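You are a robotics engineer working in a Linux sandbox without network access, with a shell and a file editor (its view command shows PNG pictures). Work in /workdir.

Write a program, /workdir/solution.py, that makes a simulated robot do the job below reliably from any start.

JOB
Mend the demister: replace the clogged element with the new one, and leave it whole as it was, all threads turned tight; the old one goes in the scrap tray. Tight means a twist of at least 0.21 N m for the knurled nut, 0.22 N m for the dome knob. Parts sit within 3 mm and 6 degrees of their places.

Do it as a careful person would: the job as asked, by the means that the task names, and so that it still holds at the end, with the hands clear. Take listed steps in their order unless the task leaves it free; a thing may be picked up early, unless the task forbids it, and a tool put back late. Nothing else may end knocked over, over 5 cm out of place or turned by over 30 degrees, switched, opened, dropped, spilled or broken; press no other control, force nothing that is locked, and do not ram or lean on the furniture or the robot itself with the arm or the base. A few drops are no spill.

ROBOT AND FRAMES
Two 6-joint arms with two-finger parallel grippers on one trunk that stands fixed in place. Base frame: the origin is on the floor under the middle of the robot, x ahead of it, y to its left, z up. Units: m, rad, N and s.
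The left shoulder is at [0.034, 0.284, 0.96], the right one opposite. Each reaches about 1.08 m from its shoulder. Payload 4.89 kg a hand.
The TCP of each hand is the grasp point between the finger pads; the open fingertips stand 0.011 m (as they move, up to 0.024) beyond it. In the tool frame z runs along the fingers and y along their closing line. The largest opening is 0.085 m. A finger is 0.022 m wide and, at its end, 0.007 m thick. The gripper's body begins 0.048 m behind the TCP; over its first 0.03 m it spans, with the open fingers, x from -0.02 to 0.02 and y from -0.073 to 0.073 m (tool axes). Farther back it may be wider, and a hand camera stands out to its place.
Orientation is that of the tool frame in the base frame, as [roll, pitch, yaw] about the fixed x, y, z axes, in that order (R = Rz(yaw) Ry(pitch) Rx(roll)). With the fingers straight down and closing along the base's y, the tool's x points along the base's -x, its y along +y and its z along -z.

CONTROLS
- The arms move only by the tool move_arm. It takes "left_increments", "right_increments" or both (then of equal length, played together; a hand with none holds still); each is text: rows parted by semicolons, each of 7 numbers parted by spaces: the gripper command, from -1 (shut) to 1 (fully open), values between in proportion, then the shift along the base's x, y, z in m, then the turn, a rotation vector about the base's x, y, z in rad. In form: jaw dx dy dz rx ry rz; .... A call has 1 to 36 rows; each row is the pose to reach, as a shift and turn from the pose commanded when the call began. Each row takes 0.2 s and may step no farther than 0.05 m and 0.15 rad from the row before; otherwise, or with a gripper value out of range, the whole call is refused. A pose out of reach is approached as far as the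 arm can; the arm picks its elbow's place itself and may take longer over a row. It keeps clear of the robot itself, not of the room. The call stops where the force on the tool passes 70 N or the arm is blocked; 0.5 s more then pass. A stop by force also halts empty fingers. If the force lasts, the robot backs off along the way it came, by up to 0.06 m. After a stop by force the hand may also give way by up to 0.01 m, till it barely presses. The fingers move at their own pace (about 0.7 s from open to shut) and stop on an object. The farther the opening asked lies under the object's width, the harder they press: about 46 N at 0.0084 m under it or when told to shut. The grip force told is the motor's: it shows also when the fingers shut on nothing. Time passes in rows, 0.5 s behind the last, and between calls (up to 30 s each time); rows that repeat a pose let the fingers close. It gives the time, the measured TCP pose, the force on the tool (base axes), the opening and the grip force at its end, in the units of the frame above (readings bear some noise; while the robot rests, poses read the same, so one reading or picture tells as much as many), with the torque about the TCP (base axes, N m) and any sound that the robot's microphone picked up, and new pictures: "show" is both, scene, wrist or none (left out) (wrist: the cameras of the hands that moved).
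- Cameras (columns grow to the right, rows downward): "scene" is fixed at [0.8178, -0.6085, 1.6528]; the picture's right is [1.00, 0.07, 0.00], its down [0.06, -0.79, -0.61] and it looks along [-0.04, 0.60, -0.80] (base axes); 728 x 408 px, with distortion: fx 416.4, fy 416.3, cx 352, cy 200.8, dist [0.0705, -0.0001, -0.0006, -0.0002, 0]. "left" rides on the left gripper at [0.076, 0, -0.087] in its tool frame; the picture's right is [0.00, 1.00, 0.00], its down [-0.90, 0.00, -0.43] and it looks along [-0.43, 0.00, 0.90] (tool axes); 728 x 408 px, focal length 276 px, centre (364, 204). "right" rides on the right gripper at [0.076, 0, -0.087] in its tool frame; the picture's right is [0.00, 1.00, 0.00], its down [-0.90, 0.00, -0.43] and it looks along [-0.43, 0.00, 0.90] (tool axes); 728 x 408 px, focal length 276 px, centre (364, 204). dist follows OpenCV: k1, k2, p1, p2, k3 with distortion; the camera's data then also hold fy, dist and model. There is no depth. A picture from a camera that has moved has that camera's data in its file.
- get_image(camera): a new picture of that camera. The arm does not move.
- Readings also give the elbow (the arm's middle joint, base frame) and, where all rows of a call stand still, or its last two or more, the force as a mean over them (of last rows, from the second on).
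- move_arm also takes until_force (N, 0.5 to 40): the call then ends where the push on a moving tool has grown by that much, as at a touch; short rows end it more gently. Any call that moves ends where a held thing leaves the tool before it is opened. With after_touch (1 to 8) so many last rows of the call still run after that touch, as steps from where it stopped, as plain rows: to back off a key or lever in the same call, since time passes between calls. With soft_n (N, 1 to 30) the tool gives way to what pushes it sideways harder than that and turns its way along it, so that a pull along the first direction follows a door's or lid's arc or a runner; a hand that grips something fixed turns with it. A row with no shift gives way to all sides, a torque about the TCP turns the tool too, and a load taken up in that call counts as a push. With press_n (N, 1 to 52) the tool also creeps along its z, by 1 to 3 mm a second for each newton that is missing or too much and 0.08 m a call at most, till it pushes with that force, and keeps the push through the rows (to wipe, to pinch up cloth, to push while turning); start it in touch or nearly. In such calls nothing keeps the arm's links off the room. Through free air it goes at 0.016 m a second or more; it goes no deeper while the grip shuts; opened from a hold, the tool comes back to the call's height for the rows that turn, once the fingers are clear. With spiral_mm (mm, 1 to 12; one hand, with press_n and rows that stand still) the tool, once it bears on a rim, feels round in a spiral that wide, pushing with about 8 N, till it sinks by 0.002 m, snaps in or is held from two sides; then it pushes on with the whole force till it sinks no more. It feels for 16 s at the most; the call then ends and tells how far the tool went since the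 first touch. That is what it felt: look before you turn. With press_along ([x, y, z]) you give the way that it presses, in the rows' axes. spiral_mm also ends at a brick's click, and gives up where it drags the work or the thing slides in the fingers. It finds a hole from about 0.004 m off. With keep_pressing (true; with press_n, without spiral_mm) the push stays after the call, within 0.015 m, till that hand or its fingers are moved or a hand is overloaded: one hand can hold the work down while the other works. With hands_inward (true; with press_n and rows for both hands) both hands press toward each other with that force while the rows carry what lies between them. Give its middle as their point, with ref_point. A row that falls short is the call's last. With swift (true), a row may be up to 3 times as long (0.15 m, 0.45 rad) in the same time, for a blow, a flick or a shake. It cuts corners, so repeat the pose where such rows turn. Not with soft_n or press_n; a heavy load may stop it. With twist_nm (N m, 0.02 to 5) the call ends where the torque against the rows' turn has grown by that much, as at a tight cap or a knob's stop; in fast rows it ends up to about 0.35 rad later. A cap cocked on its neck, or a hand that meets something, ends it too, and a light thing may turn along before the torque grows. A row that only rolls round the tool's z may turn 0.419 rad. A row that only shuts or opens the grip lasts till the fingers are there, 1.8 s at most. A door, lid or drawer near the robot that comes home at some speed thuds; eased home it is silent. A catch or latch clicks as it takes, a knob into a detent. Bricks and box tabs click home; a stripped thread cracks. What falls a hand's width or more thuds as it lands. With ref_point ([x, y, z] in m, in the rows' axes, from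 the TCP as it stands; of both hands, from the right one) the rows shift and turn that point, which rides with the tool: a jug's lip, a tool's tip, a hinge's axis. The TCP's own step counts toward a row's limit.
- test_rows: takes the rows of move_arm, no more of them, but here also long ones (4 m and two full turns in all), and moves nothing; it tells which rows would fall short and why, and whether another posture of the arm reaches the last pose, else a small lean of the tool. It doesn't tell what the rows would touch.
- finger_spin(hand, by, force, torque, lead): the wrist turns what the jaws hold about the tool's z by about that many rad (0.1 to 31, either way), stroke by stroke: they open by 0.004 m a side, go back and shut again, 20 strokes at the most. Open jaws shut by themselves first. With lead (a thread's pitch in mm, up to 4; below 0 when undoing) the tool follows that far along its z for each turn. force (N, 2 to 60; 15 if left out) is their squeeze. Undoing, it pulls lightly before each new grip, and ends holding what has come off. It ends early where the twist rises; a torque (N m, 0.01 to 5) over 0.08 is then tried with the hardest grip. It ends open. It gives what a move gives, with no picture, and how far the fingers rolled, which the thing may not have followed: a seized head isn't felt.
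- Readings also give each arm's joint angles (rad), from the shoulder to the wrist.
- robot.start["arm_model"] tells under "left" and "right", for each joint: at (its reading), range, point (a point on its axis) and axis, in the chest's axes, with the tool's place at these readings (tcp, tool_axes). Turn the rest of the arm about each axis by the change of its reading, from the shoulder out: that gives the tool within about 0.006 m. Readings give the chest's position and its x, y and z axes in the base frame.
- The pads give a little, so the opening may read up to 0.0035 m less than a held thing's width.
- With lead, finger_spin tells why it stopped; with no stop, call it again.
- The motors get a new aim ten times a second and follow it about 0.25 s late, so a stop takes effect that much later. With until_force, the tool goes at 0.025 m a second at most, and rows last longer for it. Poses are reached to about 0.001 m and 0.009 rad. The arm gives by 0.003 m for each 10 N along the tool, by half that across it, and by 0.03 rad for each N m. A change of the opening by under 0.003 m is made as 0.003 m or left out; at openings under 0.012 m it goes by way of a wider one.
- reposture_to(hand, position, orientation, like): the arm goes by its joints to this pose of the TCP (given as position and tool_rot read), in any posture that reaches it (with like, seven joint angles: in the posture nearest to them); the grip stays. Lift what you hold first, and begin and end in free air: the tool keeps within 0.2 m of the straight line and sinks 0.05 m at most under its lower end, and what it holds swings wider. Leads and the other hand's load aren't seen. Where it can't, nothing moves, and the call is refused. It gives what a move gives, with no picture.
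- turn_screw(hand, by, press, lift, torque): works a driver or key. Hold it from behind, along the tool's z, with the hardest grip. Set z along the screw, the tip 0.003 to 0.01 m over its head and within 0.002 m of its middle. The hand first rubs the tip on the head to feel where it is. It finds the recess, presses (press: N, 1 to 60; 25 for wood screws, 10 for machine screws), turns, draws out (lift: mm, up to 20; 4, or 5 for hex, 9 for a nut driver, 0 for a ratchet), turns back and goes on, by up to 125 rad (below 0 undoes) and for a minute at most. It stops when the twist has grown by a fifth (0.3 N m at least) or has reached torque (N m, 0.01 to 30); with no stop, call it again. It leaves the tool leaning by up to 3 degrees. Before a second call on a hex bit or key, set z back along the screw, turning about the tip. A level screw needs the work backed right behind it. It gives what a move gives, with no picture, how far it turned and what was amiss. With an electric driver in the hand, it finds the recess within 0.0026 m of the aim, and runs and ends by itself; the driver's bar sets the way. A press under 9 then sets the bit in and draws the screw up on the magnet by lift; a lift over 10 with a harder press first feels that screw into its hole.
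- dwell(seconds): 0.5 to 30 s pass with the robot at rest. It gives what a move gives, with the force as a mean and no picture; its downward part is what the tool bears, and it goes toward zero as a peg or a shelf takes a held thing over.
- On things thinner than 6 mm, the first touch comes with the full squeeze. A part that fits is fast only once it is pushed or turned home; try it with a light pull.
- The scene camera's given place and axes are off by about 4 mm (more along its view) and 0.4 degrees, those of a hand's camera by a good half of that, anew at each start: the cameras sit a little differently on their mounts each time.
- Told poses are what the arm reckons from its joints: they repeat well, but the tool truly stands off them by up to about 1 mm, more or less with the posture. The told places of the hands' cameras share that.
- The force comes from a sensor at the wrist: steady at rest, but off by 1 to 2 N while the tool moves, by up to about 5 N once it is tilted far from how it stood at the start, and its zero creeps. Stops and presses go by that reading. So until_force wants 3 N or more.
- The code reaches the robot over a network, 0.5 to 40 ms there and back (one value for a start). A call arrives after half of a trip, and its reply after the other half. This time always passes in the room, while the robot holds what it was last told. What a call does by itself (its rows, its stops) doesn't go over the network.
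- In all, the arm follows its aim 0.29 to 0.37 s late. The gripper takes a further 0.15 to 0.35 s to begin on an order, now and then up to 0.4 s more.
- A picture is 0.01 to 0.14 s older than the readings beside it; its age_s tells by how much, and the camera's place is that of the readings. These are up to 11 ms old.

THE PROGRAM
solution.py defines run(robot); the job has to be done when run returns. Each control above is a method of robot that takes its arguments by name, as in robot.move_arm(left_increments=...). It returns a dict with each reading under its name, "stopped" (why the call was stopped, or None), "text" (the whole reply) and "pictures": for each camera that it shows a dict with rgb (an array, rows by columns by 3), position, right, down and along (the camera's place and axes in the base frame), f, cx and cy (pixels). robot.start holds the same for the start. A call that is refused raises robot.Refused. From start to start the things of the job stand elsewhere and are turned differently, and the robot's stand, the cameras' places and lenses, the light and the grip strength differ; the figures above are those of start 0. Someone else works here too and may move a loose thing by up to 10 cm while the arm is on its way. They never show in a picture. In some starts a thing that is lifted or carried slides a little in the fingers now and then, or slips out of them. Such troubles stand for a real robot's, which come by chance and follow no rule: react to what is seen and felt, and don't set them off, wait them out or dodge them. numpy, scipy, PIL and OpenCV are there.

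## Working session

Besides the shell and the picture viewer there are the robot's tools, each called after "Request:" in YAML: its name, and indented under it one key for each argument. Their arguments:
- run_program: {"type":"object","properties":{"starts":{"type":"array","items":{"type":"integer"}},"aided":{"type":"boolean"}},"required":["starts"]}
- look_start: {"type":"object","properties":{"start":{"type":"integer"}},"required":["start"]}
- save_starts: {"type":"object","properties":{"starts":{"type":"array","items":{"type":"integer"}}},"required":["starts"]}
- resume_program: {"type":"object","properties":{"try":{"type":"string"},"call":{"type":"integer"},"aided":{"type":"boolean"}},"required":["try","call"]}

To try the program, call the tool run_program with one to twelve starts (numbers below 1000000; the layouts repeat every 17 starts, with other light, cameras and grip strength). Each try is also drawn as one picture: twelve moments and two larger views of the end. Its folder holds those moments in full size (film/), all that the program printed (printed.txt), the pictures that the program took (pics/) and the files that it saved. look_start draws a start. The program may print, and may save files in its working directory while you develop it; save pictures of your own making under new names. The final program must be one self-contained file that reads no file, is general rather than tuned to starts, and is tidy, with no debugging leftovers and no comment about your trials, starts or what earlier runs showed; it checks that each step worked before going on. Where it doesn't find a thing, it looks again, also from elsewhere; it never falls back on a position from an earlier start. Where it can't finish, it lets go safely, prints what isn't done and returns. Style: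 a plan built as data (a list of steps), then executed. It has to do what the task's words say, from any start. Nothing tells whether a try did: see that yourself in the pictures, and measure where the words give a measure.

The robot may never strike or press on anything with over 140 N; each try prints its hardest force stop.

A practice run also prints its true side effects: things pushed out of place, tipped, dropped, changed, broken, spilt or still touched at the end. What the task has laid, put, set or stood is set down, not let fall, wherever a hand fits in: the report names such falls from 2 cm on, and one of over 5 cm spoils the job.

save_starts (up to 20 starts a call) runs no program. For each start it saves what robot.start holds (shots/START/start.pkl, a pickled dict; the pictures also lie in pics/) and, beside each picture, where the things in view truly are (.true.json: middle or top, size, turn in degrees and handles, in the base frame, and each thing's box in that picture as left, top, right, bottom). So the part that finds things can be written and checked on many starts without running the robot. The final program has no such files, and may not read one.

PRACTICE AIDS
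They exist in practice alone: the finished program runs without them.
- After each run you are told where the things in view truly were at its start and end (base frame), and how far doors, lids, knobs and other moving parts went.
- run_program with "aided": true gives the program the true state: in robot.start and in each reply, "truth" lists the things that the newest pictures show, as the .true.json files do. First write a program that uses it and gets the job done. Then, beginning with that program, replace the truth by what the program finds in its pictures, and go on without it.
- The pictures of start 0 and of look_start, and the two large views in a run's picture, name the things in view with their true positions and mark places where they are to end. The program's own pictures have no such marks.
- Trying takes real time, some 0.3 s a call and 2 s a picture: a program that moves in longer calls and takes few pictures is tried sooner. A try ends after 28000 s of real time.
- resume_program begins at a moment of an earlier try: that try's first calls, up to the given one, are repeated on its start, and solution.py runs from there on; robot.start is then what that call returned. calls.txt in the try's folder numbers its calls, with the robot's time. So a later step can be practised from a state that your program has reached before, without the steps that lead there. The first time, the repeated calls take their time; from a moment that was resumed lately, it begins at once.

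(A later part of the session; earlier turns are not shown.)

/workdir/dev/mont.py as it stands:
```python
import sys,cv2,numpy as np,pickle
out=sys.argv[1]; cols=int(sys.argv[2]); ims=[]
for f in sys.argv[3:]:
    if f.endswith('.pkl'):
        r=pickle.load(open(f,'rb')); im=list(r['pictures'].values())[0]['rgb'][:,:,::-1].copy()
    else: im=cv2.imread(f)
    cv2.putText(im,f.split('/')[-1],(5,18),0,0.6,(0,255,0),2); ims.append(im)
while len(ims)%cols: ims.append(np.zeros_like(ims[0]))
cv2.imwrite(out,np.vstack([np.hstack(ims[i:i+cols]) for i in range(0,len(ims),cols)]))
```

Request:
run_program:
  starts: [17,18,20,21,22,23,24,25,26,27,28,30]
  aided: true

```text
start 17: the program ran to its end; ended at 28 s after 19 calls; force stops 0; side effects: none; picture: runs/006_start17/film.png
truly, at the start (base frame, m): element middle [0.864, -0.068, 0.762], turned 41.0 degrees; filter dome middle [0.764, -0.085, 0.818], turned -45.0 degrees; dome knob middle [0.764, -0.085, 0.878], turned -45.0 degrees; scrap tray top [0.874, -0.232, 0.744], turned -60.0 degrees
truly, at the end (base frame, m): element middle [0.864, -0.068, 0.762], turned 41.0 degrees; filter dome middle [0.764, -0.085, 0.818], turned -45.0 degrees; dome knob middle [0.764, -0.085, 0.878], turned -45.0 degrees; scrap tray top [0.874, -0.232, 0.744], turned -60.0 degrees; scrap tray middle [0.874, -0.232, 0.755], turned -60.0 degrees; demister leaflet middle [1.117, -0.016, 0.873], turned -66.0 degrees; fire hose cabinet right door middle [0.533, 0.526, 1.1], turned to 0.0 degrees (shut 0.0, open 100.0)
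truly, parts that move: fire hose cabinet right door turns from 0 (shut) to 100 (open) degrees: 0 at the start, 0 to 0 on the way, 0 at the end
left rt 2 t 1.7 p [0.3433, 0.1831, 1.1994] err [-0.5533  0.4337 -0.6   ] rpy [-3.14, 0.002, 3.139] q6 0.323 F [0.2, -0.4, -0.2] T [0.08, 0.03, 0.01] w 0.0853 g 0.0
      TEXT ["left joints allow a turn about the tool's z of: [3.316, -2.618]"]
o0 rt 4 t 4.0 p [0.6919, -0.1192, 1.0997] err [ 0.1383  0.1748 -0.3   ] rpy [3.136, 0.0, -2.7] q6 -0.192 F [-0.4, 0.1, -0.6] T [-0.04, -0.08, -0.02] w 0.0853 g 0.0
o1 rt 9 t 6.9 p [0.7155, -0.0527, 1.0798] err [ 0.0736  0.0416 -0.2   ] rpy [3.138, 0.005, -1.398] q6 -1.414 F [-0.6, -0.4, -0.5] T [0.05, -0.1, 0.0] w 0.0853 g 0.0
o2 rt 15 t 11.8 p [0.8286, -0.2203, 1.0795] err [ 0.1473  0.1469 -0.5   ] rpy [3.138, 0.0, 2.39] q6 0.836 F [-0.8, 0.0, -0.3] T [0.01, -0.12, 0.0] w 0.0853 g 0.0
k0 rt 19 t 14.7 p [0.7641, -0.0851, 0.9298] err [ 0.1 -0.1 -0.2] rpy [-3.138, 0.002, 1.388] q6 2.026 F [-0.5, -0.1, 0.2] T [0.02, -0.09, -0.01] w 0.0853 g 0.2
k1 rt 22 t 16.8 p [0.7639, -0.0852, 0.93] err [-0.1 -0.2  0. ] rpy [-3.142, 0.002, -2.792] q6 -0.079 F [-0.5, -0.1, -0.2] T [0.0, -0.08, 0.0] w 0.0853 g 0.0
k2 rt 25 t 18.8 p [0.764, -0.0853, 0.9301] err [ 0.  -0.3  0.1] rpy [3.136, 0.0, -0.7] q6 -2.169 F [-0.4, -0.2, -0.6] T [0.01, -0.08, 0.01] w 0.0853 g 0.1
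k3 rt 29 t 21.5 p [0.728, -0.1028, 0.9306] err [ 0.1192 -0.6126  0.6   ] rpy [3.136, -0.599, 0.049] q6 -2.923 F [0.5, 0.7, -0.2] T [-0.04, 0.04, -0.06] w 0.0853 g 0.1
k4 rt 37 t 28.1 p [0.7275, -0.1025, 0.9198] err [-0.3808 -0.3126 -0.2   ] rpy [3.14, 0.651, -2.698] q6 -0.183 F [0.5, -0.4, -0.4] T [0.08, 0.01, 0.05] w 0.0853 g 0.1

start 18: the program ran to its end; ended at 28 s after 19 calls; force stops 0; side effects: none; picture: runs/006_start18/film.png
truly, at the start (base frame, m): element middle [0.742, -0.385, 0.762], turned -164.0 degrees; filter dome middle [0.728, -0.191, 0.818], turned -45.0 degrees; dome knob middle [0.728, -0.191, 0.878], turned -45.0 degrees; scrap tray top [0.947, -0.336, 0.744], turned -63.0 degrees; fire hose cabinet right door middle [0.498, 0.42, 1.1], turned to 0.0 degrees (shut 0.0, open 100.0)
truly, at the end (base frame, m): element middle [0.742, -0.385, 0.762], turned -164.0 degrees; filter dome middle [0.728, -0.191, 0.818], turned -45.0 degrees; dome knob middle [0.728, -0.191, 0.878], turned -45.0 degrees; scrap tray top [0.947, -0.336, 0.744], turned -63.0 degrees; fire hose cabinet right door middle [0.498, 0.42, 1.1], turned to 0.0 degrees (shut 0.0, open 100.0); scrap tray middle [0.947, -0.336, 0.755], turned -63.0 degrees; demister leaflet middle [1.028, -0.079, 0.873], turned -34.0 degrees
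truly, parts that move: fire hose cabinet right door turns from 0 (shut) to 100 (open) degrees: 0 at the start, 0 to 0 on the way, 0 at the end
left rt 2 t 1.7 p [0.3428, 0.182, 1.2] err [-0.2874  0.2467  0.    ] rpy [-3.138, 0.003, -3.142] q6 0.326 F [-0.2, -0.1, 0.2] T [0.03, -0.03, 0.01] w 0.0853 g 0.0
      TEXT ["left joints allow a turn about the tool's z of: [3.316, -2.618]"]
o0 rt 4 t 4.2 p [0.6527, -0.2168, 1.0996] err [ 0.3767  0.143  -0.4   ] rpy [-3.14, 0.0, -2.81] q6 -0.216 F [-0.8, -0.3, -0.2] T [0.04, -0.12, 0.03] w 0.0853 g 0.0
o1 rt 8 t 7.1 p [0.6835, -0.1535, 1.0799] err [ 0.0932 -0.0693 -0.1   ] rpy [3.138, -0.002, -1.512] q6 -1.424 F [-0.5, 0.3, 0.3] T [-0.03, -0.07, 0.0] w 0.0853 g 0.0
o2 rt 14 t 12.0 p [0.7768, -0.333, 1.08] err [ 0.1568 -0.1062  0.    ] rpy [3.138, 0.002, 2.271] q6 0.805 F [-0.5, 0.7, 0.3] T [-0.09, -0.06, 0.0] w 0.0853 g 0.0
k0 rt 18 t 14.8 p [0.7282, -0.1911, 0.9301] err [ 0.2 -0.1  0.1] rpy [3.141, 0.007, 1.274] q6 2.009 F [-0.7, 0.0, 0.7] T [0.04, -0.11, 0.0] w 0.0853 g 0.1
k1 rt 21 t 16.9 p [0.7282, -0.191, 0.9303] err [0.2 0.  0.3] rpy [3.141, 0.003, -2.911] q6 -0.091 F [-0.3, 0.2, -0.2] T [0.0, -0.05, -0.01] w 0.0853 g 0.1
k2 rt 24 t 19.0 p [0.7281, -0.191, 0.9302] err [0.1 0.  0.2] rpy [3.142, 0.005, -0.813] q6 -2.19 F [0.1, 0.2, 0.5] T [-0.03, 0.01, 0.0] w 0.0853 g 0.0
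k3 rt 28 t 21.7 p [0.6898, -0.2044, 0.9304] err [-0.3617 -0.4285  0.4   ] rpy [3.14, -0.602, -0.072] q6 -2.932 F [-0.6, -1.0, -0.2] T [0.19, -0.08, 0.1] w 0.0853 g 0.1
k4 rt 35 t 28.2 p [0.69, -0.2035, 0.9206] err [-0.1617  0.4715  0.6   ] rpy [-3.141, 0.653, -2.81] q6 -0.209 F [-1.1, -0.7, -0.7] T [0.16, -0.18, 0.05] w 0.0853 g 0.0

start 20: the program ran to its end; ended at 28 s after 19 calls; force stops 0; side effects: none; picture: runs/006_start20/film.png
truly, at the start (base frame, m): element middle [0.813, -0.215, 0.762], turned 21.0 degrees; filter dome middle [0.764, -0.085, 0.818], turned -45.0 degrees; dome knob middle [0.764, -0.085, 0.878], turned -45.0 degrees; scrap tray top [0.926, -0.364, 0.744], turned -38.0 degrees; fire hose cabinet right door middle [0.533, 0.526, 1.1], turned to 0.0 degrees (shut 0.0, open 100.0)
truly, at the end (base frame, m): element middle [0.813, -0.215, 0.762], turned 21.0 degrees; filter dome middle [0.764, -0.085, 0.818], turned -45.0 degrees; dome knob middle [0.764, -0.085, 0.878], turned -45.0 degrees; scrap tray top [0.926, -0.364, 0.744], turned -38.0 degrees; fire hose cabinet right door middle [0.533, 0.526, 1.1], turned to 0.0 degrees (shut 0.0, open 100.0); scrap tray middle [0.926, -0.364, 0.755], turned -38.0 degrees; demister leaflet middle [1.024, 0.129, 0.873], turned -27.0 degrees
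truly, parts that move: fire hose cabinet right door turns from 0 (shut) to 100 (open) degrees: 0 at the start, 0 to 0 on the way, 0 at the end
left rt 2 t 1.7 p [0.3835, 0.241, 1.1994] err [-0.3906 -0.129  -0.6   ] rpy [-3.14, 0.004, -3.141] q6 0.133 F [0.0, 0.1, 0.4] T [0.03, 0.0, 0.01] w 0.0853 g 0.0
      TEXT ["left joints allow a turn about the tool's z of: [3.142, -2.793]"]
o0 rt 4 t 4.2 p [0.6917, -0.1189, 1.0994] err [-0.0617  0.4748 -0.6   ] rpy [3.142, 0.002, -2.698] q6 -0.19 F [0.1, -0.2, -0.3] T [0.03, 0.02, 0.0] w 0.0853 g 0.1
o1 rt 9 t 7.1 p [0.716, -0.0528, 1.0798] err [ 0.5736 -0.0584 -0.2   ] rpy [3.14, -0.004, -1.396] q6 -1.414 F [-0.1, -0.2, -0.5] T [0.02, -0.03, -0.01] w 0.0853 g 0.0
o2 rt 14 t 12.0 p [0.8288, -0.2207, 1.0799] err [ 0.3473 -0.2531 -0.1   ] rpy [3.14, -0.002, 2.387] q6 0.838 F [-0.3, 0.4, -0.8] T [-0.08, -0.04, -0.01] w 0.0853 g 0.0
k0 rt 19 t 14.7 p [0.7638, -0.0854, 0.9295] err [-0.2 -0.4 -0.5] rpy [3.14, -0.002, 1.386] q6 2.026 F [0.3, 0.0, 0.1] T [-0.01, 0.04, -0.01] w 0.0853 g 0.1
k1 rt 22 t 16.8 p [0.7642, -0.0853, 0.9297] err [ 0.2 -0.3 -0.3] rpy [3.138, -0.002, -2.796] q6 -0.075 F [0.3, 0.2, -0.5] T [-0.02, 0.03, -0.01] w 0.0853 g 0.1
k2 rt 25 t 18.9 p [0.7642, -0.0853, 0.9295] err [ 0.2 -0.3 -0.5] rpy [-3.141, 0.003, -0.695] q6 -2.176 F [0.1, -0.4, -0.3] T [0.05, 0.0, 0.0] w 0.0853 g 0.0
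k3 rt 28 t 21.6 p [0.7275, -0.1022, 0.9301] err [-0.3808 -0.0126  0.1   ] rpy [3.141, -0.599, 0.044] q6 -2.918 F [0.2, 0.2, -1.3] T [-0.03, -0.07, -0.03] w 0.0853 g 0.1
k4 rt 35 t 28.1 p [0.7274, -0.1019, 0.9201] err [-0.4808  0.2874  0.1   ] rpy [-3.137, 0.649, -2.69] q6 -0.188 F [-0.3, 0.6, -0.9] T [-0.04, -0.1, -0.05] w 0.0853 g 0.2

start 21: the program ran to its end; ended at 28 s after 19 calls; force stops 0; side effects: none; picture: runs/006_start21/film.png
truly, at the start (base frame, m): element middle [0.645, -0.217, 0.762], turned 14.0 degrees; filter dome middle [0.764, -0.156, 0.818], turned -45.0 degrees; dome knob middle [0.764, -0.156, 0.878], turned -45.0 degrees; scrap tray top [0.856, -0.297, 0.744], turned 117.0 degrees; fire hose cabinet right door middle [0.533, 0.455, 1.1], turned to 0.0 degrees (shut 0.0, open 100.0); scrap tray middle [0.856, -0.297, 0.755], turned 117.0 degrees
truly, at the end (base frame, m): element middle [0.645, -0.217, 0.762], turned 14.0 degrees; filter dome middle [0.764, -0.156, 0.818], turned -45.0 degrees; dome knob middle [0.764, -0.156, 0.878], turned -45.0 degrees; scrap tray top [0.856, -0.297, 0.744], turned 117.0 degrees; scrap tray middle [0.856, -0.297, 0.755], turned 117.0 degrees; demister leaflet middle [1.005, -0.092, 0.873], turned -29.0 degrees; fire hose cabinet right door middle [0.533, 0.455, 1.1], turned to 0.0 degrees (shut 0.0, open 100.0)
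truly, parts that move: fire hose cabinet right door turns from 0 (shut) to 100 (open) degrees: 0 at the start, 0 to 0 on the way, 0 at the end
left rt 2 t 2.0 p [0.3653, 0.2104, 1.1996] err [ 0.3056 -0.1282 -0.4   ] rpy [-3.14, 0.002, -3.142] q6 0.23 F [0.3, 0.0, 0.5] T [-0.02, 0.06, 0.02] w 0.0851 g 0.0
      TEXT ["left joints allow a turn about the tool's z of: [3.142, -2.793]"]
o0 rt 4 t 4.3 p [0.6895, -0.1836, 1.0999] err [ 0.4063  0.4899 -0.1   ] rpy [3.14, -0.003, -2.786] q6 -0.197 F [-0.4, -0.3, -0.3] T [0.04, -0.07, 0.01] w 0.0851 g 0.0
o1 rt 8 t 7.2 p [0.7184, -0.1193, 1.08] err [0.046  0.4172 0.    ] rpy [-3.14, 0.005, -1.484] q6 -1.417 F [0.4, -0.6, -0.2] T [0.09, 0.03, 0.01] w 0.0851 g 0.0
o2 rt 14 t 12.1 p [0.8164, -0.2963, 1.08] err [-0.2685  0.1494  0.    ] rpy [3.14, 0.0, 2.297] q6 0.831 F [0.1, -0.1, 0.1] T [0.0, 0.03, 0.02] w 0.0851 g 0.0
k0 rt 18 t 14.8 p [0.7638, -0.1553, 0.9302] err [-0.2  0.7  0.2] rpy [-3.141, 0.004, 1.302] q6 2.021 F [-0.3, -0.3, 0.4] T [0.04, -0.07, 0.01] w 0.0851 g 0.0
k1 rt 21 t 16.8 p [0.7635, -0.1557, 0.9301] err [-0.5  0.3  0.1] rpy [3.142, 0.005, -2.883] q6 -0.079 F [-0.5, 0.0, -0.3] T [-0.01, -0.08, 0.01] w 0.0851 g 0.0
k2 rt 24 t 18.9 p [0.7641, -0.1559, 0.9305] err [0.1 0.1 0.5] rpy [3.141, 0.0, -0.782] q6 -2.18 F [-0.1, 0.4, 0.3] T [-0.08, -0.02, 0.0] w 0.0851 g 0.0
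k3 rt 28 t 21.6 p [0.7264, -0.1705, 0.93] err [-0.1468 -0.4551  0.    ] rpy [-3.142, -0.599, -0.04] q6 -2.927 F [0.6, 0.2, -0.9] T [-0.01, 0.0, -0.01] w 0.0851 g 0.0
k4 rt 36 t 28.1 p [0.7265, -0.1699, 0.9203] err [-0.0468  0.1449  0.3   ] rpy [-3.141, 0.653, -2.78] q6 -0.194 F [0.0, -0.3, -0.3] T [0.02, -0.03, 0.05] w 0.0851 g 0.0

start 22: the program ran to its end; ended at 29 s after 19 calls; force stops 0; side effects: none; picture: runs/006_start22/film.png
truly, at the start (base frame, m): element middle [0.657, -0.131, 0.762], turned -56.0 degrees; filter dome middle [0.764, -0.085, 0.818], turned -45.0 degrees; dome knob middle [0.764, -0.085, 0.878], turned -45.0 degrees; scrap tray top [1.0, -0.226, 0.744], turned 123.0 degrees; fire hose cabinet right door middle [0.533, 0.526, 1.1], turned to 0.0 degrees (shut 0.0, open 100.0)
truly, at the end (base frame, m): element middle [0.657, -0.131, 0.762], turned -56.0 degrees; filter dome middle [0.764, -0.085, 0.818], turned -45.0 degrees; dome knob middle [0.764, -0.085, 0.878], turned -45.0 degrees; scrap tray top [1.0, -0.226, 0.744], turned 123.0 degrees; fire hose cabinet right door middle [0.533, 0.526, 1.1], turned to 0.0 degrees (shut 0.0, open 100.0); scrap tray middle [1.0, -0.226, 0.755], turned 123.0 degrees; demister leaflet middle [1.084, 0.051, 0.873], turned -35.0 degrees
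truly, parts that move: fire hose cabinet right door turns from 0 (shut) to 100 (open) degrees: 0 at the start, 0 to 0 on the way, 0 at the end
left rt 2 t 2.4 p [0.3959, 0.2662, 1.1999] err [-0.536   0.1832 -0.1   ] rpy [-3.14, 0.003, 3.14] q6 0.056 F [0.6, -0.5, 1.4] T [0.09, 0.1, -0.03] w 0.0851 g 0.1
      TEXT ["left joints allow a turn about the tool's z of: [2.967, -2.967]"]
o0 rt 4 t 4.5 p [0.6923, -0.1193, 1.0995] err [ 0.5383  0.0748 -0.5   ] rpy [-3.138, -0.001, -2.698] q6 -0.192 F [0.2, -0.9, 0.1] T [0.13, 0.03, 0.01] w 0.0851 g 0.0
o1 rt 10 t 7.5 p [0.7159, -0.0522, 1.0794] err [ 0.4736  0.5416 -0.6   ] rpy [3.14, -0.004, -1.392] q6 -1.417 F [-0.2, -0.8, 0.6] T [0.12, -0.04, 0.0] w 0.0851 g 0.2
o2 rt 15 t 12.4 p [0.8284, -0.2205, 1.0799] err [-0.0527 -0.0531 -0.1   ] rpy [3.14, -0.003, 2.388] q6 0.838 F [0.0, 0.5, 0.2] T [-0.07, 0.02, -0.01] w 0.0851 g 0.0
k0 rt 19 t 15.2 p [0.7641, -0.085, 0.9296] err [ 0.1  0.  -0.4] rpy [3.138, 0.002, 1.389] q6 2.025 F [0.1, -0.7, 0.3] T [0.12, 0.01, 0.01] w 0.0851 g 0.0
k1 rt 22 t 17.4 p [0.7641, -0.085, 0.9298] err [ 0.1  0.  -0.2] rpy [-3.138, 0.003, -2.796] q6 -0.073 F [0.3, 0.0, 0.0] T [0.01, 0.04, 0.0] w 0.0851 g 0.2
k2 rt 25 t 19.5 p [0.7641, -0.0851, 0.9298] err [ 0.1 -0.1 -0.2] rpy [3.142, 0.004, -0.7] q6 -2.171 F [0.3, 0.0, -0.2] T [0.01, 0.06, 0.01] w 0.0851 g 0.1
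k3 rt 29 t 22.3 p [0.7277, -0.1023, 0.9304] err [-0.1808 -0.1126  0.4   ] rpy [3.134, -0.597, 0.051] q6 -2.922 F [-2.5, -0.2, 0.4] T [0.07, -0.23, -0.11] w 0.0851 g 0.0
k4 rt 36 t 28.9 p [0.7277, -0.1026, 0.9198] err [-0.1808 -0.4126 -0.2   ] rpy [-3.14, 0.653, -2.695] q6 -0.183 F [-3.5, -0.6, 0.8] T [0.09, -0.31, -0.17] w 0.0851 g 0.1

start 23: the program ran to its end; ended at 28 s after 19 calls; force stops 0; side effects: none; picture: runs/006_start23/film.png
truly, at the start (base frame, m): element middle [0.681, -0.219, 0.762], turned 123.0 degrees; filter dome middle [0.728, -0.12, 0.818], turned -45.0 degrees; dome knob middle [0.728, -0.12, 0.878], turned -45.0 degrees; scrap tray top [0.925, -0.356, 0.744], turned -15.0 degrees; fire hose cabinet right door middle [0.498, 0.491, 1.1], turned to 0.0 degrees (shut 0.0, open 100.0)
truly, at the end (base frame, m): element middle [0.681, -0.219, 0.762], turned 123.0 degrees; filter dome middle [0.728, -0.12, 0.818], turned -45.0 degrees; dome knob middle [0.728, -0.12, 0.878], turned -45.0 degrees; scrap tray top [0.925, -0.356, 0.744], turned -15.0 degrees; fire hose cabinet right door middle [0.498, 0.491, 1.1], turned to 0.0 degrees (shut 0.0, open 100.0); scrap tray middle [0.925, -0.356, 0.755], turned -15.0 degrees; demister leaflet middle [1.058, -0.039, 0.873], turned -39.0 degrees
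truly, parts that move: fire hose cabinet right door turns from 0 (shut) to 100 (open) degrees: 0 at the start, 0 to 0 on the way, 0 at the end
left rt 2 t 1.9 p [0.3762, 0.228, 1.2001] err [-0.0992 -0.0239  0.1   ] rpy [-3.138, 0.004, 3.141] q6 0.173 F [0.2, -0.1, -0.4] T [0.02, 0.02, -0.01] w 0.085 g 0.1
      TEXT ["left joints allow a turn about the tool's z of: [3.142, -2.793]"]
o0 rt 4 t 4.4 p [0.6551, -0.1524, 1.0998] err [ 0.0782  0.3747 -0.2   ] rpy [-3.139, 0.002, -2.721] q6 -0.202 F [-0.4, 0.4, -0.3] T [-0.06, -0.05, -0.01] w 0.085 g 0.0
o1 rt 8 t 7.3 p [0.6801, -0.086, 1.0796] err [-0.049   0.6791 -0.4   ] rpy [-3.142, 0.0, -1.415] q6 -1.424 F [-0.3, 0.0, -0.1] T [0.01, -0.04, 0.02] w 0.085 g 0.1
o2 rt 13 t 12.1 p [0.7894, -0.2564, 1.0794] err [-0.0525  0.4342 -0.6   ] rpy [3.141, 0.002, 2.365] q6 0.819 F [-0.4, 0.4, -0.1] T [-0.06, -0.04, 0.0] w 0.085 g 0.2
k0 rt 17 t 14.7 p [0.7282, -0.1201, 0.9299] err [ 0.2 -0.1 -0.1] rpy [3.14, -0.002, 1.363] q6 2.016 F [0.0, 0.0, 0.1] T [0.01, -0.02, 0.02] w 0.085 g 0.1
k1 rt 20 t 16.7 p [0.728, -0.1199, 0.9301] err [0.  0.1 0.1] rpy [-3.141, 0.004, -2.817] q6 -0.086 F [-0.2, 0.2, 0.3] T [-0.02, -0.05, 0.02] w 0.085 g 0.0
k2 rt 23 t 18.8 p [0.7281, -0.1198, 0.9301] err [0.1 0.2 0.1] rpy [3.14, 0.005, -0.719] q6 -2.185 F [-0.4, 0.1, 0.2] T [0.0, -0.05, 0.02] w 0.085 g 0.1
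k3 rt 26 t 21.4 p [0.6915, -0.1364, 0.9301] err [-0.0109 -0.0127  0.1   ] rpy [3.141, -0.597, 0.02] q6 -2.929 F [-2.8, 0.7, -0.1] T [-0.12, -0.29, -0.1] w 0.085 g 0.0
k4 rt 35 t 27.9 p [0.6915, -0.1362, 0.9205] err [-0.0109  0.1873  0.5   ] rpy [-3.142, 0.651, -2.716] q6 -0.202 F [-3.3, 0.5, 0.2] T [-0.08, -0.35, -0.2] w 0.085 g 0.1

start 24: the program ran to its end; ended at 29 s after 19 calls; force stops 0; side effects: none; picture: runs/006_start24/film.png
truly, at the start (base frame, m): element middle [0.698, -0.164, 0.762], turned -166.0 degrees; filter dome middle [0.799, -0.12, 0.818], turned -45.0 degrees; dome knob middle [0.799, -0.12, 0.878], turned -45.0 degrees; scrap tray top [0.918, -0.348, 0.744], turned -35.0 degrees; fire hose cabinet right door middle [0.568, 0.491, 1.1], turned to 0.0 degrees (shut 0.0, open 100.0)
truly, at the end (base frame, m): element middle [0.698, -0.164, 0.762], turned -166.0 degrees; filter dome middle [0.799, -0.12, 0.818], turned -45.0 degrees; dome knob middle [0.799, -0.12, 0.878], turned -45.0 degrees; scrap tray top [0.918, -0.348, 0.744], turned -35.0 degrees; demister leaflet middle [0.993, 0.019, 0.873], turned -65.0 degrees; scrap tray middle [0.918, -0.348, 0.755], turned -35.0 degrees; fire hose cabinet right door middle [0.568, 0.491, 1.1], turned to 0.0 degrees (shut 0.0, open 100.0)
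truly, parts that move: fire hose cabinet right door turns from 0 (shut) to 100 (open) degrees: 0 at the start, 0 to 0 on the way, 0 at the end
left rt 2 t 1.9 p [0.381, 0.2351, 1.1998] err [ 0.2921 -0.3831 -0.2   ] rpy [-3.14, 0.003, 3.141] q6 0.15 F [-0.1, 0.2, 0.1] T [0.01, 0.0, 0.01] w 0.0853 g 0.0
      TEXT ["left joints allow a turn about the tool's z of: [3.142, -2.793]"]
o0 rt 4 t 4.0 p [0.725, -0.1496, 1.0996] err [ 0.125   0.4913 -0.4   ] rpy [-3.138, -0.002, -2.758] q6 -0.183 F [-0.5, -0.1, 0.0] T [0.02, -0.08, -0.01] w 0.0853 g 0.1
o1 rt 9 t 7.2 p [0.7526, -0.0853, 1.0799] err [ 0.2039 -0.3439 -0.1   ] rpy [3.14, -0.002, -1.456] q6 -1.412 F [-0.8, 0.0, 0.2] T [0.01, -0.13, 0.0] w 0.0853 g 0.1
o2 rt 15 t 12.2 p [0.8556, -0.2586, 1.08] err [0.1788 0.3843 0.    ] rpy [3.14, -0.002, 2.326] q6 0.85 F [-0.7, 0.2, -0.3] T [-0.04, -0.1, -0.02] w 0.0853 g 0.0
k0 rt 20 t 14.9 p [0.7991, -0.1198, 0.9298] err [ 0.1  0.2 -0.2] rpy [-3.138, 0.003, 1.332] q6 2.028 F [0.3, -0.8, 0.0] T [0.11, 0.03, -0.01] w 0.0853 g 0.0
k1 rt 23 t 17.1 p [0.7988, -0.1199, 0.9297] err [-0.2  0.1 -0.3] rpy [3.14, -0.002, -2.852] q6 -0.073 F [0.2, -0.1, 0.7] T [0.02, 0.02, 0.0] w 0.0853 g 0.0
k2 rt 26 t 19.2 p [0.7989, -0.1198, 0.9298] err [-0.1  0.2 -0.2] rpy [3.138, 0.0, -0.757] q6 -2.166 F [-0.1, -0.1, 0.3] T [0.01, -0.03, -0.02] w 0.0853 g 0.1
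k3 rt 29 t 21.9 p [0.7618, -0.1354, 0.9304] err [-0.1375 -0.3543  0.4   ] rpy [3.136, -0.604, -0.014] q6 -2.915 F [0.7, -1.4, 0.2] T [0.2, 0.15, 0.11] w 0.0853 g 0.1
k4 rt 37 t 28.6 p [0.7616, -0.1351, 0.9205] err [-0.3375 -0.0543  0.5   ] rpy [-3.138, 0.651, -2.754] q6 -0.178 F [1.0, -1.5, 0.3] T [0.16, 0.18, 0.16] w 0.0853 g 0.0

start 25: the program ran to its end; ended at 28 s after 19 calls; force stops 0; side effects: none; picture: runs/006_start25/film.png
truly, at the start (base frame, m): element middle [0.699, -0.133, 0.762], turned 55.0 degrees; filter dome middle [0.799, -0.05, 0.818], turned -45.0 degrees; dome knob middle [0.799, -0.05, 0.878], turned -45.0 degrees; scrap tray top [0.95, -0.168, 0.744], turned 2.0 degrees; fire hose cabinet right door middle [0.569, 0.561, 1.1], turned to 0.0 degrees (shut 0.0, open 100.0)
truly, at the end (base frame, m): element middle [0.699, -0.133, 0.762], turned 55.0 degrees; filter dome middle [0.799, -0.05, 0.818], turned -45.0 degrees; dome knob middle [0.799, -0.05, 0.878], turned -45.0 degrees; scrap tray top [0.95, -0.168, 0.744], turned 2.0 degrees; scrap tray middle [0.95, -0.168, 0.755], turned 2.0 degrees; fire hose cabinet right door middle [0.569, 0.561, 1.1], turned to 0.0 degrees (shut 0.0, open 100.0); demister leaflet middle [1.087, 0.171, 0.873], turned -31.0 degrees
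truly, parts that move: fire hose cabinet right door turns from 0 (shut) to 100 (open) degrees: 0 at the start, 0 to 0 on the way, 0 at the end
left rt 2 t 1.9 p [0.3742, 0.225, 1.1998] err [-0.2156  0.0458 -0.2   ] rpy [-3.14, 0.004, 3.141] q6 0.183 F [-0.9, 0.9, 0.1] T [-0.11, -0.14, -0.01] w 0.0851 g 0.0
      TEXT ["left joints allow a turn about the tool's z of: [3.142, -2.793]"]
o0 rt 4 t 4.5 p [0.7272, -0.0854, 1.0996] err [-0.2652  0.4158 -0.4   ] rpy [-3.14, -0.002, -2.672] q6 -0.183 F [-0.1, -0.7, -0.3] T [0.09, 0.0, 0.0] w 0.0851 g 0.0
o1 rt 8 t 7.4 p [0.7495, -0.0193, 1.08] err [-0.2896 -0.5783  0.    ] rpy [3.14, 0.0, -1.377] q6 -1.407 F [0.4, -0.2, -0.4] T [0.02, 0.07, 0.01] w 0.0851 g 0.0
o2 rt 13 t 12.3 p [0.8663, -0.1839, 1.0794] err [ 0.1454  0.2278 -0.6   ] rpy [3.14, 0.0, 2.405] q6 0.86 F [-0.1, -0.3, -0.3] T [0.03, -0.01, 0.0] w 0.0851 g 0.1
k0 rt 17 t 15.0 p [0.7991, -0.0501, 0.93] err [ 0.1 -0.1  0. ] rpy [-3.14, -0.002, 1.405] q6 2.037 F [-0.2, -0.5, -0.1] T [0.07, -0.05, 0.01] w 0.0851 g 0.0
k1 rt 20 t 17.1 p [0.7991, -0.0502, 0.9299] err [ 0.1 -0.2 -0.1] rpy [-3.14, -0.002, -2.777] q6 -0.063 F [-0.1, -0.4, -0.6] T [0.04, -0.01, 0.01] w 0.0851 g 0.1
k2 rt 23 t 19.2 p [0.7992, -0.0503, 0.9297] err [ 0.2 -0.3 -0.3] rpy [3.14, -0.002, -0.674] q6 -2.166 F [0.1, 0.2, 0.2] T [-0.04, 0.0, 0.01] w 0.0851 g 0.0
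k3 rt 27 t 21.8 p [0.763, -0.0684, 0.9303] err [-0.2326 -0.4921  0.3   ] rpy [-3.14, -0.597, 0.066] q6 -2.913 F [-1.0, 0.4, 1.6] T [-0.04, 0.05, -0.05] w 0.0851 g 0.0
k4 rt 35 t 28.4 p [0.7627, -0.0676, 0.9205] err [-0.5326  0.3079  0.5   ] rpy [3.14, 0.647, -2.679] q6 -0.168 F [-2.2, 1.1, 3.0] T [-0.22, -0.01, -0.15] w 0.0851 g 0.1

start 26: the program ran to its end; ended at 28 s after 19 calls; force stops 0; side effects: none; picture: runs/006_start26/film.png
truly, at the start (base frame, m): element middle [0.839, -0.303, 0.762], turned -105.0 degrees; filter dome middle [0.764, -0.156, 0.818], turned -45.0 degrees; dome knob middle [0.764, -0.156, 0.878], turned -45.0 degrees; scrap tray top [0.967, -0.386, 0.744], turned -29.0 degrees; fire hose cabinet right door middle [0.533, 0.455, 1.1], turned to 0.0 degrees (shut 0.0, open 100.0)
truly, at the end (base frame, m): element middle [0.839, -0.303, 0.762], turned -105.0 degrees; filter dome middle [0.764, -0.156, 0.818], turned -45.0 degrees; dome knob middle [0.764, -0.156, 0.878], turned -45.0 degrees; scrap tray top [0.967, -0.386, 0.744], turned -29.0 degrees; demister leaflet middle [1.052, -0.056, 0.873], turned -40.0 degrees; scrap tray middle [0.967, -0.386, 0.755], turned -29.0 degrees; fire hose cabinet right door middle [0.533, 0.455, 1.1], turned to 0.0 degrees (shut 0.0, open 100.0)
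truly, parts that move: fire hose cabinet right door turns from 0 (shut) to 100 (open) degrees: 0 at the start, 0 to 0 on the way, 0 at the end
left rt 2 t 1.9 p [0.3308, 0.1681, 1.2004] err [-0.0809  0.1387  0.4   ] rpy [-3.14, 0.002, 3.141] q6 0.377 F [-0.2, -0.4, -0.1] T [0.07, -0.02, 0.0] w 0.0851 g 0.2
      TEXT ["left joints allow a turn about the tool's z of: [3.316, -2.618]"]
o0 rt 4 t 4.4 p [0.6894, -0.184, 1.1002] err [0.3063 0.0899 0.2   ] rpy [-3.14, 0.0, -2.782] q6 -0.201 F [0.1, -0.7, -0.5] T [0.08, 0.01, 0.02] w 0.0851 g 0.0
o1 rt 9 t 7.5 p [0.7182, -0.1198, 1.0797] err [-0.154  -0.0828 -0.3   ] rpy [3.14, 0.0, -1.482] q6 -1.417 F [-0.3, 0.5, 0.4] T [-0.05, -0.04, 0.02] w 0.0851 g 0.1
o2 rt 15 t 12.4 p [0.8171, -0.297, 1.0802] err [ 0.4315 -0.5506  0.2   ] rpy [3.138, -0.002, 2.304] q6 0.822 F [0.0, 1.0, 0.2] T [-0.14, 0.01, 0.01] w 0.0851 g 0.1
k0 rt 19 t 15.1 p [0.7636, -0.1559, 0.9297] err [-0.4  0.1 -0.3] rpy [3.141, -0.004, 1.302] q6 2.019 F [0.9, 0.5, 1.6] T [-0.07, 0.13, 0.02] w 0.0851 g 0.0
k1 rt 21 t 17.1 p [0.7635, -0.156, 0.9297] err [-0.5  0.  -0.3] rpy [3.138, 0.001, -2.885] q6 -0.077 F [0.8, 0.6, 0.9] T [-0.06, 0.12, 0.01] w 0.0851 g 0.0
k2 rt 24 t 19.2 p [0.7638, -0.156, 0.9299] err [-0.2  0.  -0.1] rpy [-3.141, 0.004, -0.778] q6 -2.183 F [0.1, 0.0, 1.1] T [0.01, 0.02, 0.0] w 0.0851 g 0.1
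k3 rt 28 t 21.9 p [0.726, -0.1704, 0.9309] err [-0.5468 -0.3551  0.9   ] rpy [3.138, -0.604, -0.042] q6 -2.922 F [-2.8, 0.3, 2.4] T [0.0, -0.18, 0.01] w 0.0851 g 0.1
k4 rt 35 t 28.4 p [0.7263, -0.1703, 0.9203] err [-0.2468 -0.2551  0.3   ] rpy [3.138, 0.648, -2.784] q6 -0.192 F [-4.0, 1.0, 1.9] T [-0.18, -0.36, -0.16] w 0.0851 g 0.0

start 27: the program ran to its end; ended at 27 s after 19 calls; force stops 0; side effects: none; picture: runs/006_start27/film.png
truly, at the start (base frame, m): element middle [0.829, -0.29, 0.762], turned 121.0 degrees; filter dome middle [0.834, -0.085, 0.818], turned -45.0 degrees; dome knob middle [0.834, -0.085, 0.878], turned -45.0 degrees; scrap tray top [0.974, -0.232, 0.744], turned 139.0 degrees; fire hose cabinet right door middle [0.604, 0.526, 1.1], turned to 0.0 degrees (shut 0.0, open 100.0)
truly, at the end (base frame, m): element middle [0.829, -0.29, 0.762], turned 121.0 degrees; filter dome middle [0.834, -0.085, 0.818], turned -45.0 degrees; dome knob middle [0.834, -0.085, 0.878], turned -45.0 degrees; scrap tray top [0.974, -0.232, 0.744], turned 139.0 degrees; scrap tray middle [0.974, -0.232, 0.755], turned 139.0 degrees; demister leaflet middle [1.043, 0.113, 0.873], turned -58.0 degrees; fire hose cabinet right door middle [0.604, 0.526, 1.1], turned to 0.0 degrees (shut 0.0, open 100.0)
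truly, parts that move: fire hose cabinet right door turns from 0 (shut) to 100 (open) degrees: 0 at the start, 0 to 0 on the way, 0 at the end
left rt 2 t 1.9 p [0.3746, 0.2257, 1.1997] err [-0.1342  0.2313 -0.3   ] rpy [-3.14, 0.004, 3.141] q6 0.182 F [-0.3, -0.2, -0.1] T [0.03, -0.03, 0.01] w 0.0853 g 0.0
      TEXT ["left joints allow a turn about the tool's z of: [3.142, -2.793]"]
o0 rt 4 t 4.4 p [0.7601, -0.1165, 1.0995] err [-0.4817  0.2766 -0.5   ] rpy [-3.14, -0.002, -2.735] q6 -0.173 F [0.1, -0.2, 0.1] T [-0.01, 0.02, 0.0] w 0.0853 g 0.1
o1 rt 9 t 7.3 p [0.7866, -0.051, 1.0806] err [-0.0077  0.0298  0.6   ] rpy [-3.14, 0.002, -1.433] q6 -1.405 F [0.3, -0.3, 0.2] T [0.0, 0.05, 0.0] w 0.0853 g 0.0
o2 rt 14 t 11.6 p [0.8757, -0.1977, 1.0791] err [-17.8812  24.9593  -0.9   ] rpy [3.14, 0.007, 2.725] q6 0.524 F [0.0, 0.2, -0.3] T [-0.04, 0.01, 0.0] w 0.0853 g 0.1
      TEXT ['right hand out of reach, approached as far as the arm can: row 18 (row 18: joint 3 at its end (1 is at the shoulder); short by 0.011 m and 0.122 rad)']
k0 rt 18 t 14.2 p [0.8157, -0.0596, 0.9294] err [-18.3  25.4  -0.6] rpy [3.14, 0.007, 1.722] q6 1.705 F [0.2, -0.2, 0.3] T [0.02, 0.03, 0.03] w 0.0853 g 0.2
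k1 rt 21 t 16.3 p [0.8157, -0.0596, 0.9296] err [-18.3  25.4  -0.4] rpy [3.136, 0.007, -2.461] q6 -0.398 F [0.2, -0.2, -0.1] T [0.02, 0.04, 0.01] w 0.0853 g 0.1
k2 rt 24 t 18.4 p [0.8161, -0.0593, 0.9292] err [-17.9  25.7  -0.8] rpy [3.137, 0.011, -0.358] q6 -2.501 F [0.0, 0.1, 0.1] T [-0.01, 0.0, 0.01] w 0.0853 g 0.0
k3 rt 27 t 20.5 p [0.7852, -0.0708, 0.929] err [-12.0909  30.0883  -1.    ] rpy [2.984, -0.461, 0.249] q6 -3.058 F [0.5, 0.4, -0.8] T [-0.06, 0.06, -0.02] w 0.0853 g 0.2
      TEXT ['right hand out of reach, approached as far as the arm can: row 7 (row 7: joint 6 at its end (1 is at the shoulder); short by 0.004 m and 0.07 rad)']
k4 rt 36 t 27.0 p [0.7856, -0.0707, 0.9197] err [-11.6909  30.1883  -0.3   ] rpy [-2.985, 0.754, -2.436] q6 -0.346 F [0.4, 0.3, -0.6] T [-0.02, 0.05, 0.01] w 0.0853 g 0.1

start 28: the program ran to its end; ended at 28 s after 19 calls; force stops 0; side effects: none; picture: runs/006_start28/film.png
truly, at the start (base frame, m): element middle [0.681, -0.291, 0.762], turned 56.0 degrees; filter dome middle [0.764, -0.226, 0.818], turned -45.0 degrees; dome knob middle [0.764, -0.226, 0.878], turned -45.0 degrees; scrap tray top [0.867, -0.434, 0.744], turned -108.0 degrees; fire hose cabinet right door middle [0.533, 0.385, 1.1], turned to 0.0 degrees (shut 0.0, open 100.0)
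truly, at the end (base frame, m): element middle [0.681, -0.291, 0.762], turned 56.0 degrees; filter dome middle [0.764, -0.226, 0.818], turned -45.0 degrees; dome knob middle [0.764, -0.226, 0.878], turned -45.0 degrees; scrap tray top [0.867, -0.434, 0.744], turned -108.0 degrees; fire hose cabinet right door middle [0.533, 0.385, 1.1], turned to 0.0 degrees (shut 0.0, open 100.0); demister leaflet middle [0.958, -0.092, 0.873], turned -59.0 degrees; scrap tray middle [0.867, -0.434, 0.755], turned -108.0 degrees
truly, parts that move: fire hose cabinet right door turns from 0 (shut) to 100 (open) degrees: 0 at the start, 0 to 0 on the way, 0 at the end
left rt 2 t 2.3 p [0.3574, 0.1999, 1.1997] err [ 0.0088  0.0328 -0.3   ] rpy [-3.138, 0.002, 3.14] q6 0.262 F [0.2, 0.3, -0.2] T [-0.04, 0.03, -0.01] w 0.0851 g 0.0
      TEXT ["left joints allow a turn about the tool's z of: [3.316, -2.793]"]
o0 rt 4 t 4.3 p [0.6873, -0.2463, 1.0996] err [ 0.4252  0.9533 -0.4   ] rpy [3.138, -0.003, -2.872] q6 -0.208 F [-0.9, -0.4, -0.2] T [0.04, -0.14, 0.01] w 0.0851 g 0.0
o1 rt 9 t 7.2 p [0.7221, -0.1854, 1.0802] err [0.3052 0.3667 0.2   ] rpy [-3.14, -0.004, -1.574] q6 -1.417 F [-0.6, -0.2, 0.1] T [0.01, -0.1, 0.02] w 0.0851 g 0.1
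o2 rt 15 t 12.1 p [0.8042, -0.3705, 1.0798] err [ 0.3501  0.1098 -0.2   ] rpy [3.14, -0.002, 2.208] q6 0.819 F [-0.1, 0.4, -0.6] T [-0.06, 0.0, 0.01] w 0.0851 g 0.0
k0 rt 19 t 14.9 p [0.7647, -0.2257, 0.9297] err [ 0.7  0.3 -0.3] rpy [-3.142, 0.002, 1.209] q6 2.018 F [-0.1, -0.3, -0.2] T [0.03, -0.02, 0.0] w 0.0851 g 0.0
k1 rt 22 t 17.0 p [0.7647, -0.2257, 0.9297] err [ 0.7  0.3 -0.3] rpy [3.14, 0.002, -2.976] q6 -0.082 F [-0.4, -0.1, 0.1] T [0.01, -0.07, 0.02] w 0.0851 g 0.1
k2 rt 25 t 19.1 p [0.7648, -0.2257, 0.9295] err [ 0.8  0.3 -0.5] rpy [3.138, 0.003, -0.873] q6 -2.185 F [0.1, -0.1, -0.2] T [0.01, 0.02, 0.01] w 0.0851 g 0.0
k3 rt 28 t 21.7 p [0.7256, -0.2362, 0.9303] err [0.1626 0.4266 0.3   ] rpy [3.141, -0.601, -0.131] q6 -2.929 F [0.7, -1.0, -0.2] T [0.17, 0.05, 0.08] w 0.0851 g 0.0
k4 rt 35 t 28.2 p [0.7252, -0.2359, 0.9203] err [-0.2374  0.7266  0.3   ] rpy [-3.141, 0.653, -2.873] q6 -0.199 F [0.2, -1.2, -0.1] T [0.22, 0.02, 0.13] w 0.0851 g 0.0

start 30: the program ran to its end; ended at 28 s after 19 calls; force stops 0; side effects: none; picture: runs/006_start30/film.png
truly, at the start (base frame, m): element middle [0.896, -0.037, 0.762], turned -156.0 degrees; filter dome middle [0.764, -0.085, 0.818], turned -45.0 degrees; dome knob middle [0.764, -0.085, 0.878], turned -45.0 degrees; scrap tray top [0.929, -0.245, 0.744], turned 77.0 degrees; fire hose cabinet right door middle [0.533, 0.526, 1.1], turned to 0.0 degrees (shut 0.0, open 100.0)
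truly, at the end (base frame, m): element middle [0.896, -0.037, 0.762], turned -156.0 degrees; filter dome middle [0.764, -0.085, 0.818], turned -45.0 degrees; dome knob middle [0.764, -0.085, 0.878], turned -45.0 degrees; scrap tray top [0.929, -0.245, 0.744], turned 77.0 degrees; scrap tray middle [0.929, -0.245, 0.755], turned 77.0 degrees; fire hose cabinet right door middle [0.533, 0.526, 1.1], turned to 0.0 degrees (shut 0.0, open 100.0); demister leaflet middle [0.979, 0.125, 0.873], turned -40.0 degrees
truly, parts that move: fire hose cabinet right door turns from 0 (shut) to 100 (open) degrees: 0 at the start, 0 to 0 on the way, 0 at the end
left rt 2 t 1.7 p [0.3833, 0.2399, 1.1995] err [ 0.0692 -0.0394 -0.5   ] rpy [-3.14, 0.002, 3.14] q6 0.134 F [-0.9, 0.7, -0.1] T [-0.08, -0.09, 0.0] w 0.0853 g 0.0
      TEXT ["left joints allow a turn about the tool's z of: [3.142, -2.793]"]
o0 rt 4 t 4.1 p [0.6916, -0.1192, 1.0996] err [-0.1617  0.1748 -0.4   ] rpy [-3.141, -0.002, -2.698] q6 -0.192 F [-0.4, 0.2, -0.2] T [-0.04, -0.06, 0.01] w 0.0853 g 0.1
o1 rt 9 t 7.0 p [0.7155, -0.0529, 1.0796] err [ 0.0736 -0.1584 -0.4   ] rpy [3.142, -0.006, -1.402] q6 -1.407 F [0.5, -0.2, -0.1] T [0.02, 0.06, 0.01] w 0.0853 g 0.1
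o2 rt 15 t 11.8 p [0.8285, -0.2208, 1.0795] err [ 0.0473 -0.3531 -0.5   ] rpy [-3.141, 0.0, 2.382] q6 0.843 F [0.2, -0.1, 0.7] T [0.01, 0.04, 0.02] w 0.0853 g 0.1
k0 rt 19 t 14.5 p [0.7642, -0.0853, 0.9298] err [ 0.2 -0.3 -0.2] rpy [-3.14, -0.004, 1.388] q6 2.025 F [-0.7, -0.3, -0.6] T [0.05, -0.1, 0.01] w 0.0853 g 0.0
k1 rt 22 t 16.5 p [0.7643, -0.0854, 0.93] err [ 0.3 -0.4  0. ] rpy [3.14, -0.006, -2.798] q6 -0.073 F [-1.0, 0.0, 0.4] T [0.0, -0.14, 0.0] w 0.0853 g 0.0
k2 rt 25 t 18.6 p [0.7642, -0.0849, 0.9299] err [ 0.2  0.1 -0.1] rpy [3.138, -0.004, -0.698] q6 -2.169 F [-1.0, 0.0, 0.1] T [0.01, -0.15, 0.0] w 0.0853 g 0.0
k3 rt 29 t 21.2 p [0.7279, -0.1022, 0.9303] err [ 0.0192 -0.0126  0.3   ] rpy [-3.14, -0.6, 0.038] q6 -2.913 F [-0.2, -0.9, -0.2] T [0.13, -0.04, 0.07] w 0.0853 g 0.0
k4 rt 37 t 27.7 p [0.7278, -0.1022, 0.9199] err [-0.0808 -0.0126 -0.1   ] rpy [3.14, 0.653, -2.698] q6 -0.182 F [-0.1, -1.5, -0.2] T [0.17, -0.04, 0.11] w 0.0853 g 0.1
```

```bash
cd /workdir; ls -l --time-style=full-iso runs/006*/o0.pkl | awk '{print $7,$9}'; python3 dev/mont.py pics/m.png 2 runs/006_start24/{o0,o1,o2,k0,k3,k4}.pkl;  python3 dev/mont.py pics/m2.png 2 runs/006_start{17,21,27,28,30,25}/o0.pkl
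```

```text
14:35:17.915355379 runs/006_start17/o0.pkl
14:36:16.796606934 runs/006_start18/o0.pkl
14:35:45.542693707 runs/006_start20/o0.pkl
14:36:16.872755217 runs/006_start21/o0.pkl
14:35:48.798721768 runs/006_start22/o0.pkl
14:36:14.329678733 runs/006_start23/o0.pkl
14:35:18.059661577 runs/006_start24/o0.pkl
14:36:14.381113547 runs/006_start25/o0.pkl
14:35:47.607976142 runs/006_start26/o0.pkl
14:35:17.203134596 runs/006_start27/o0.pkl
14:35:48.076365618 runs/006_start28/o0.pkl
14:35:16.689300169 runs/006_start30/o0.pkl
```

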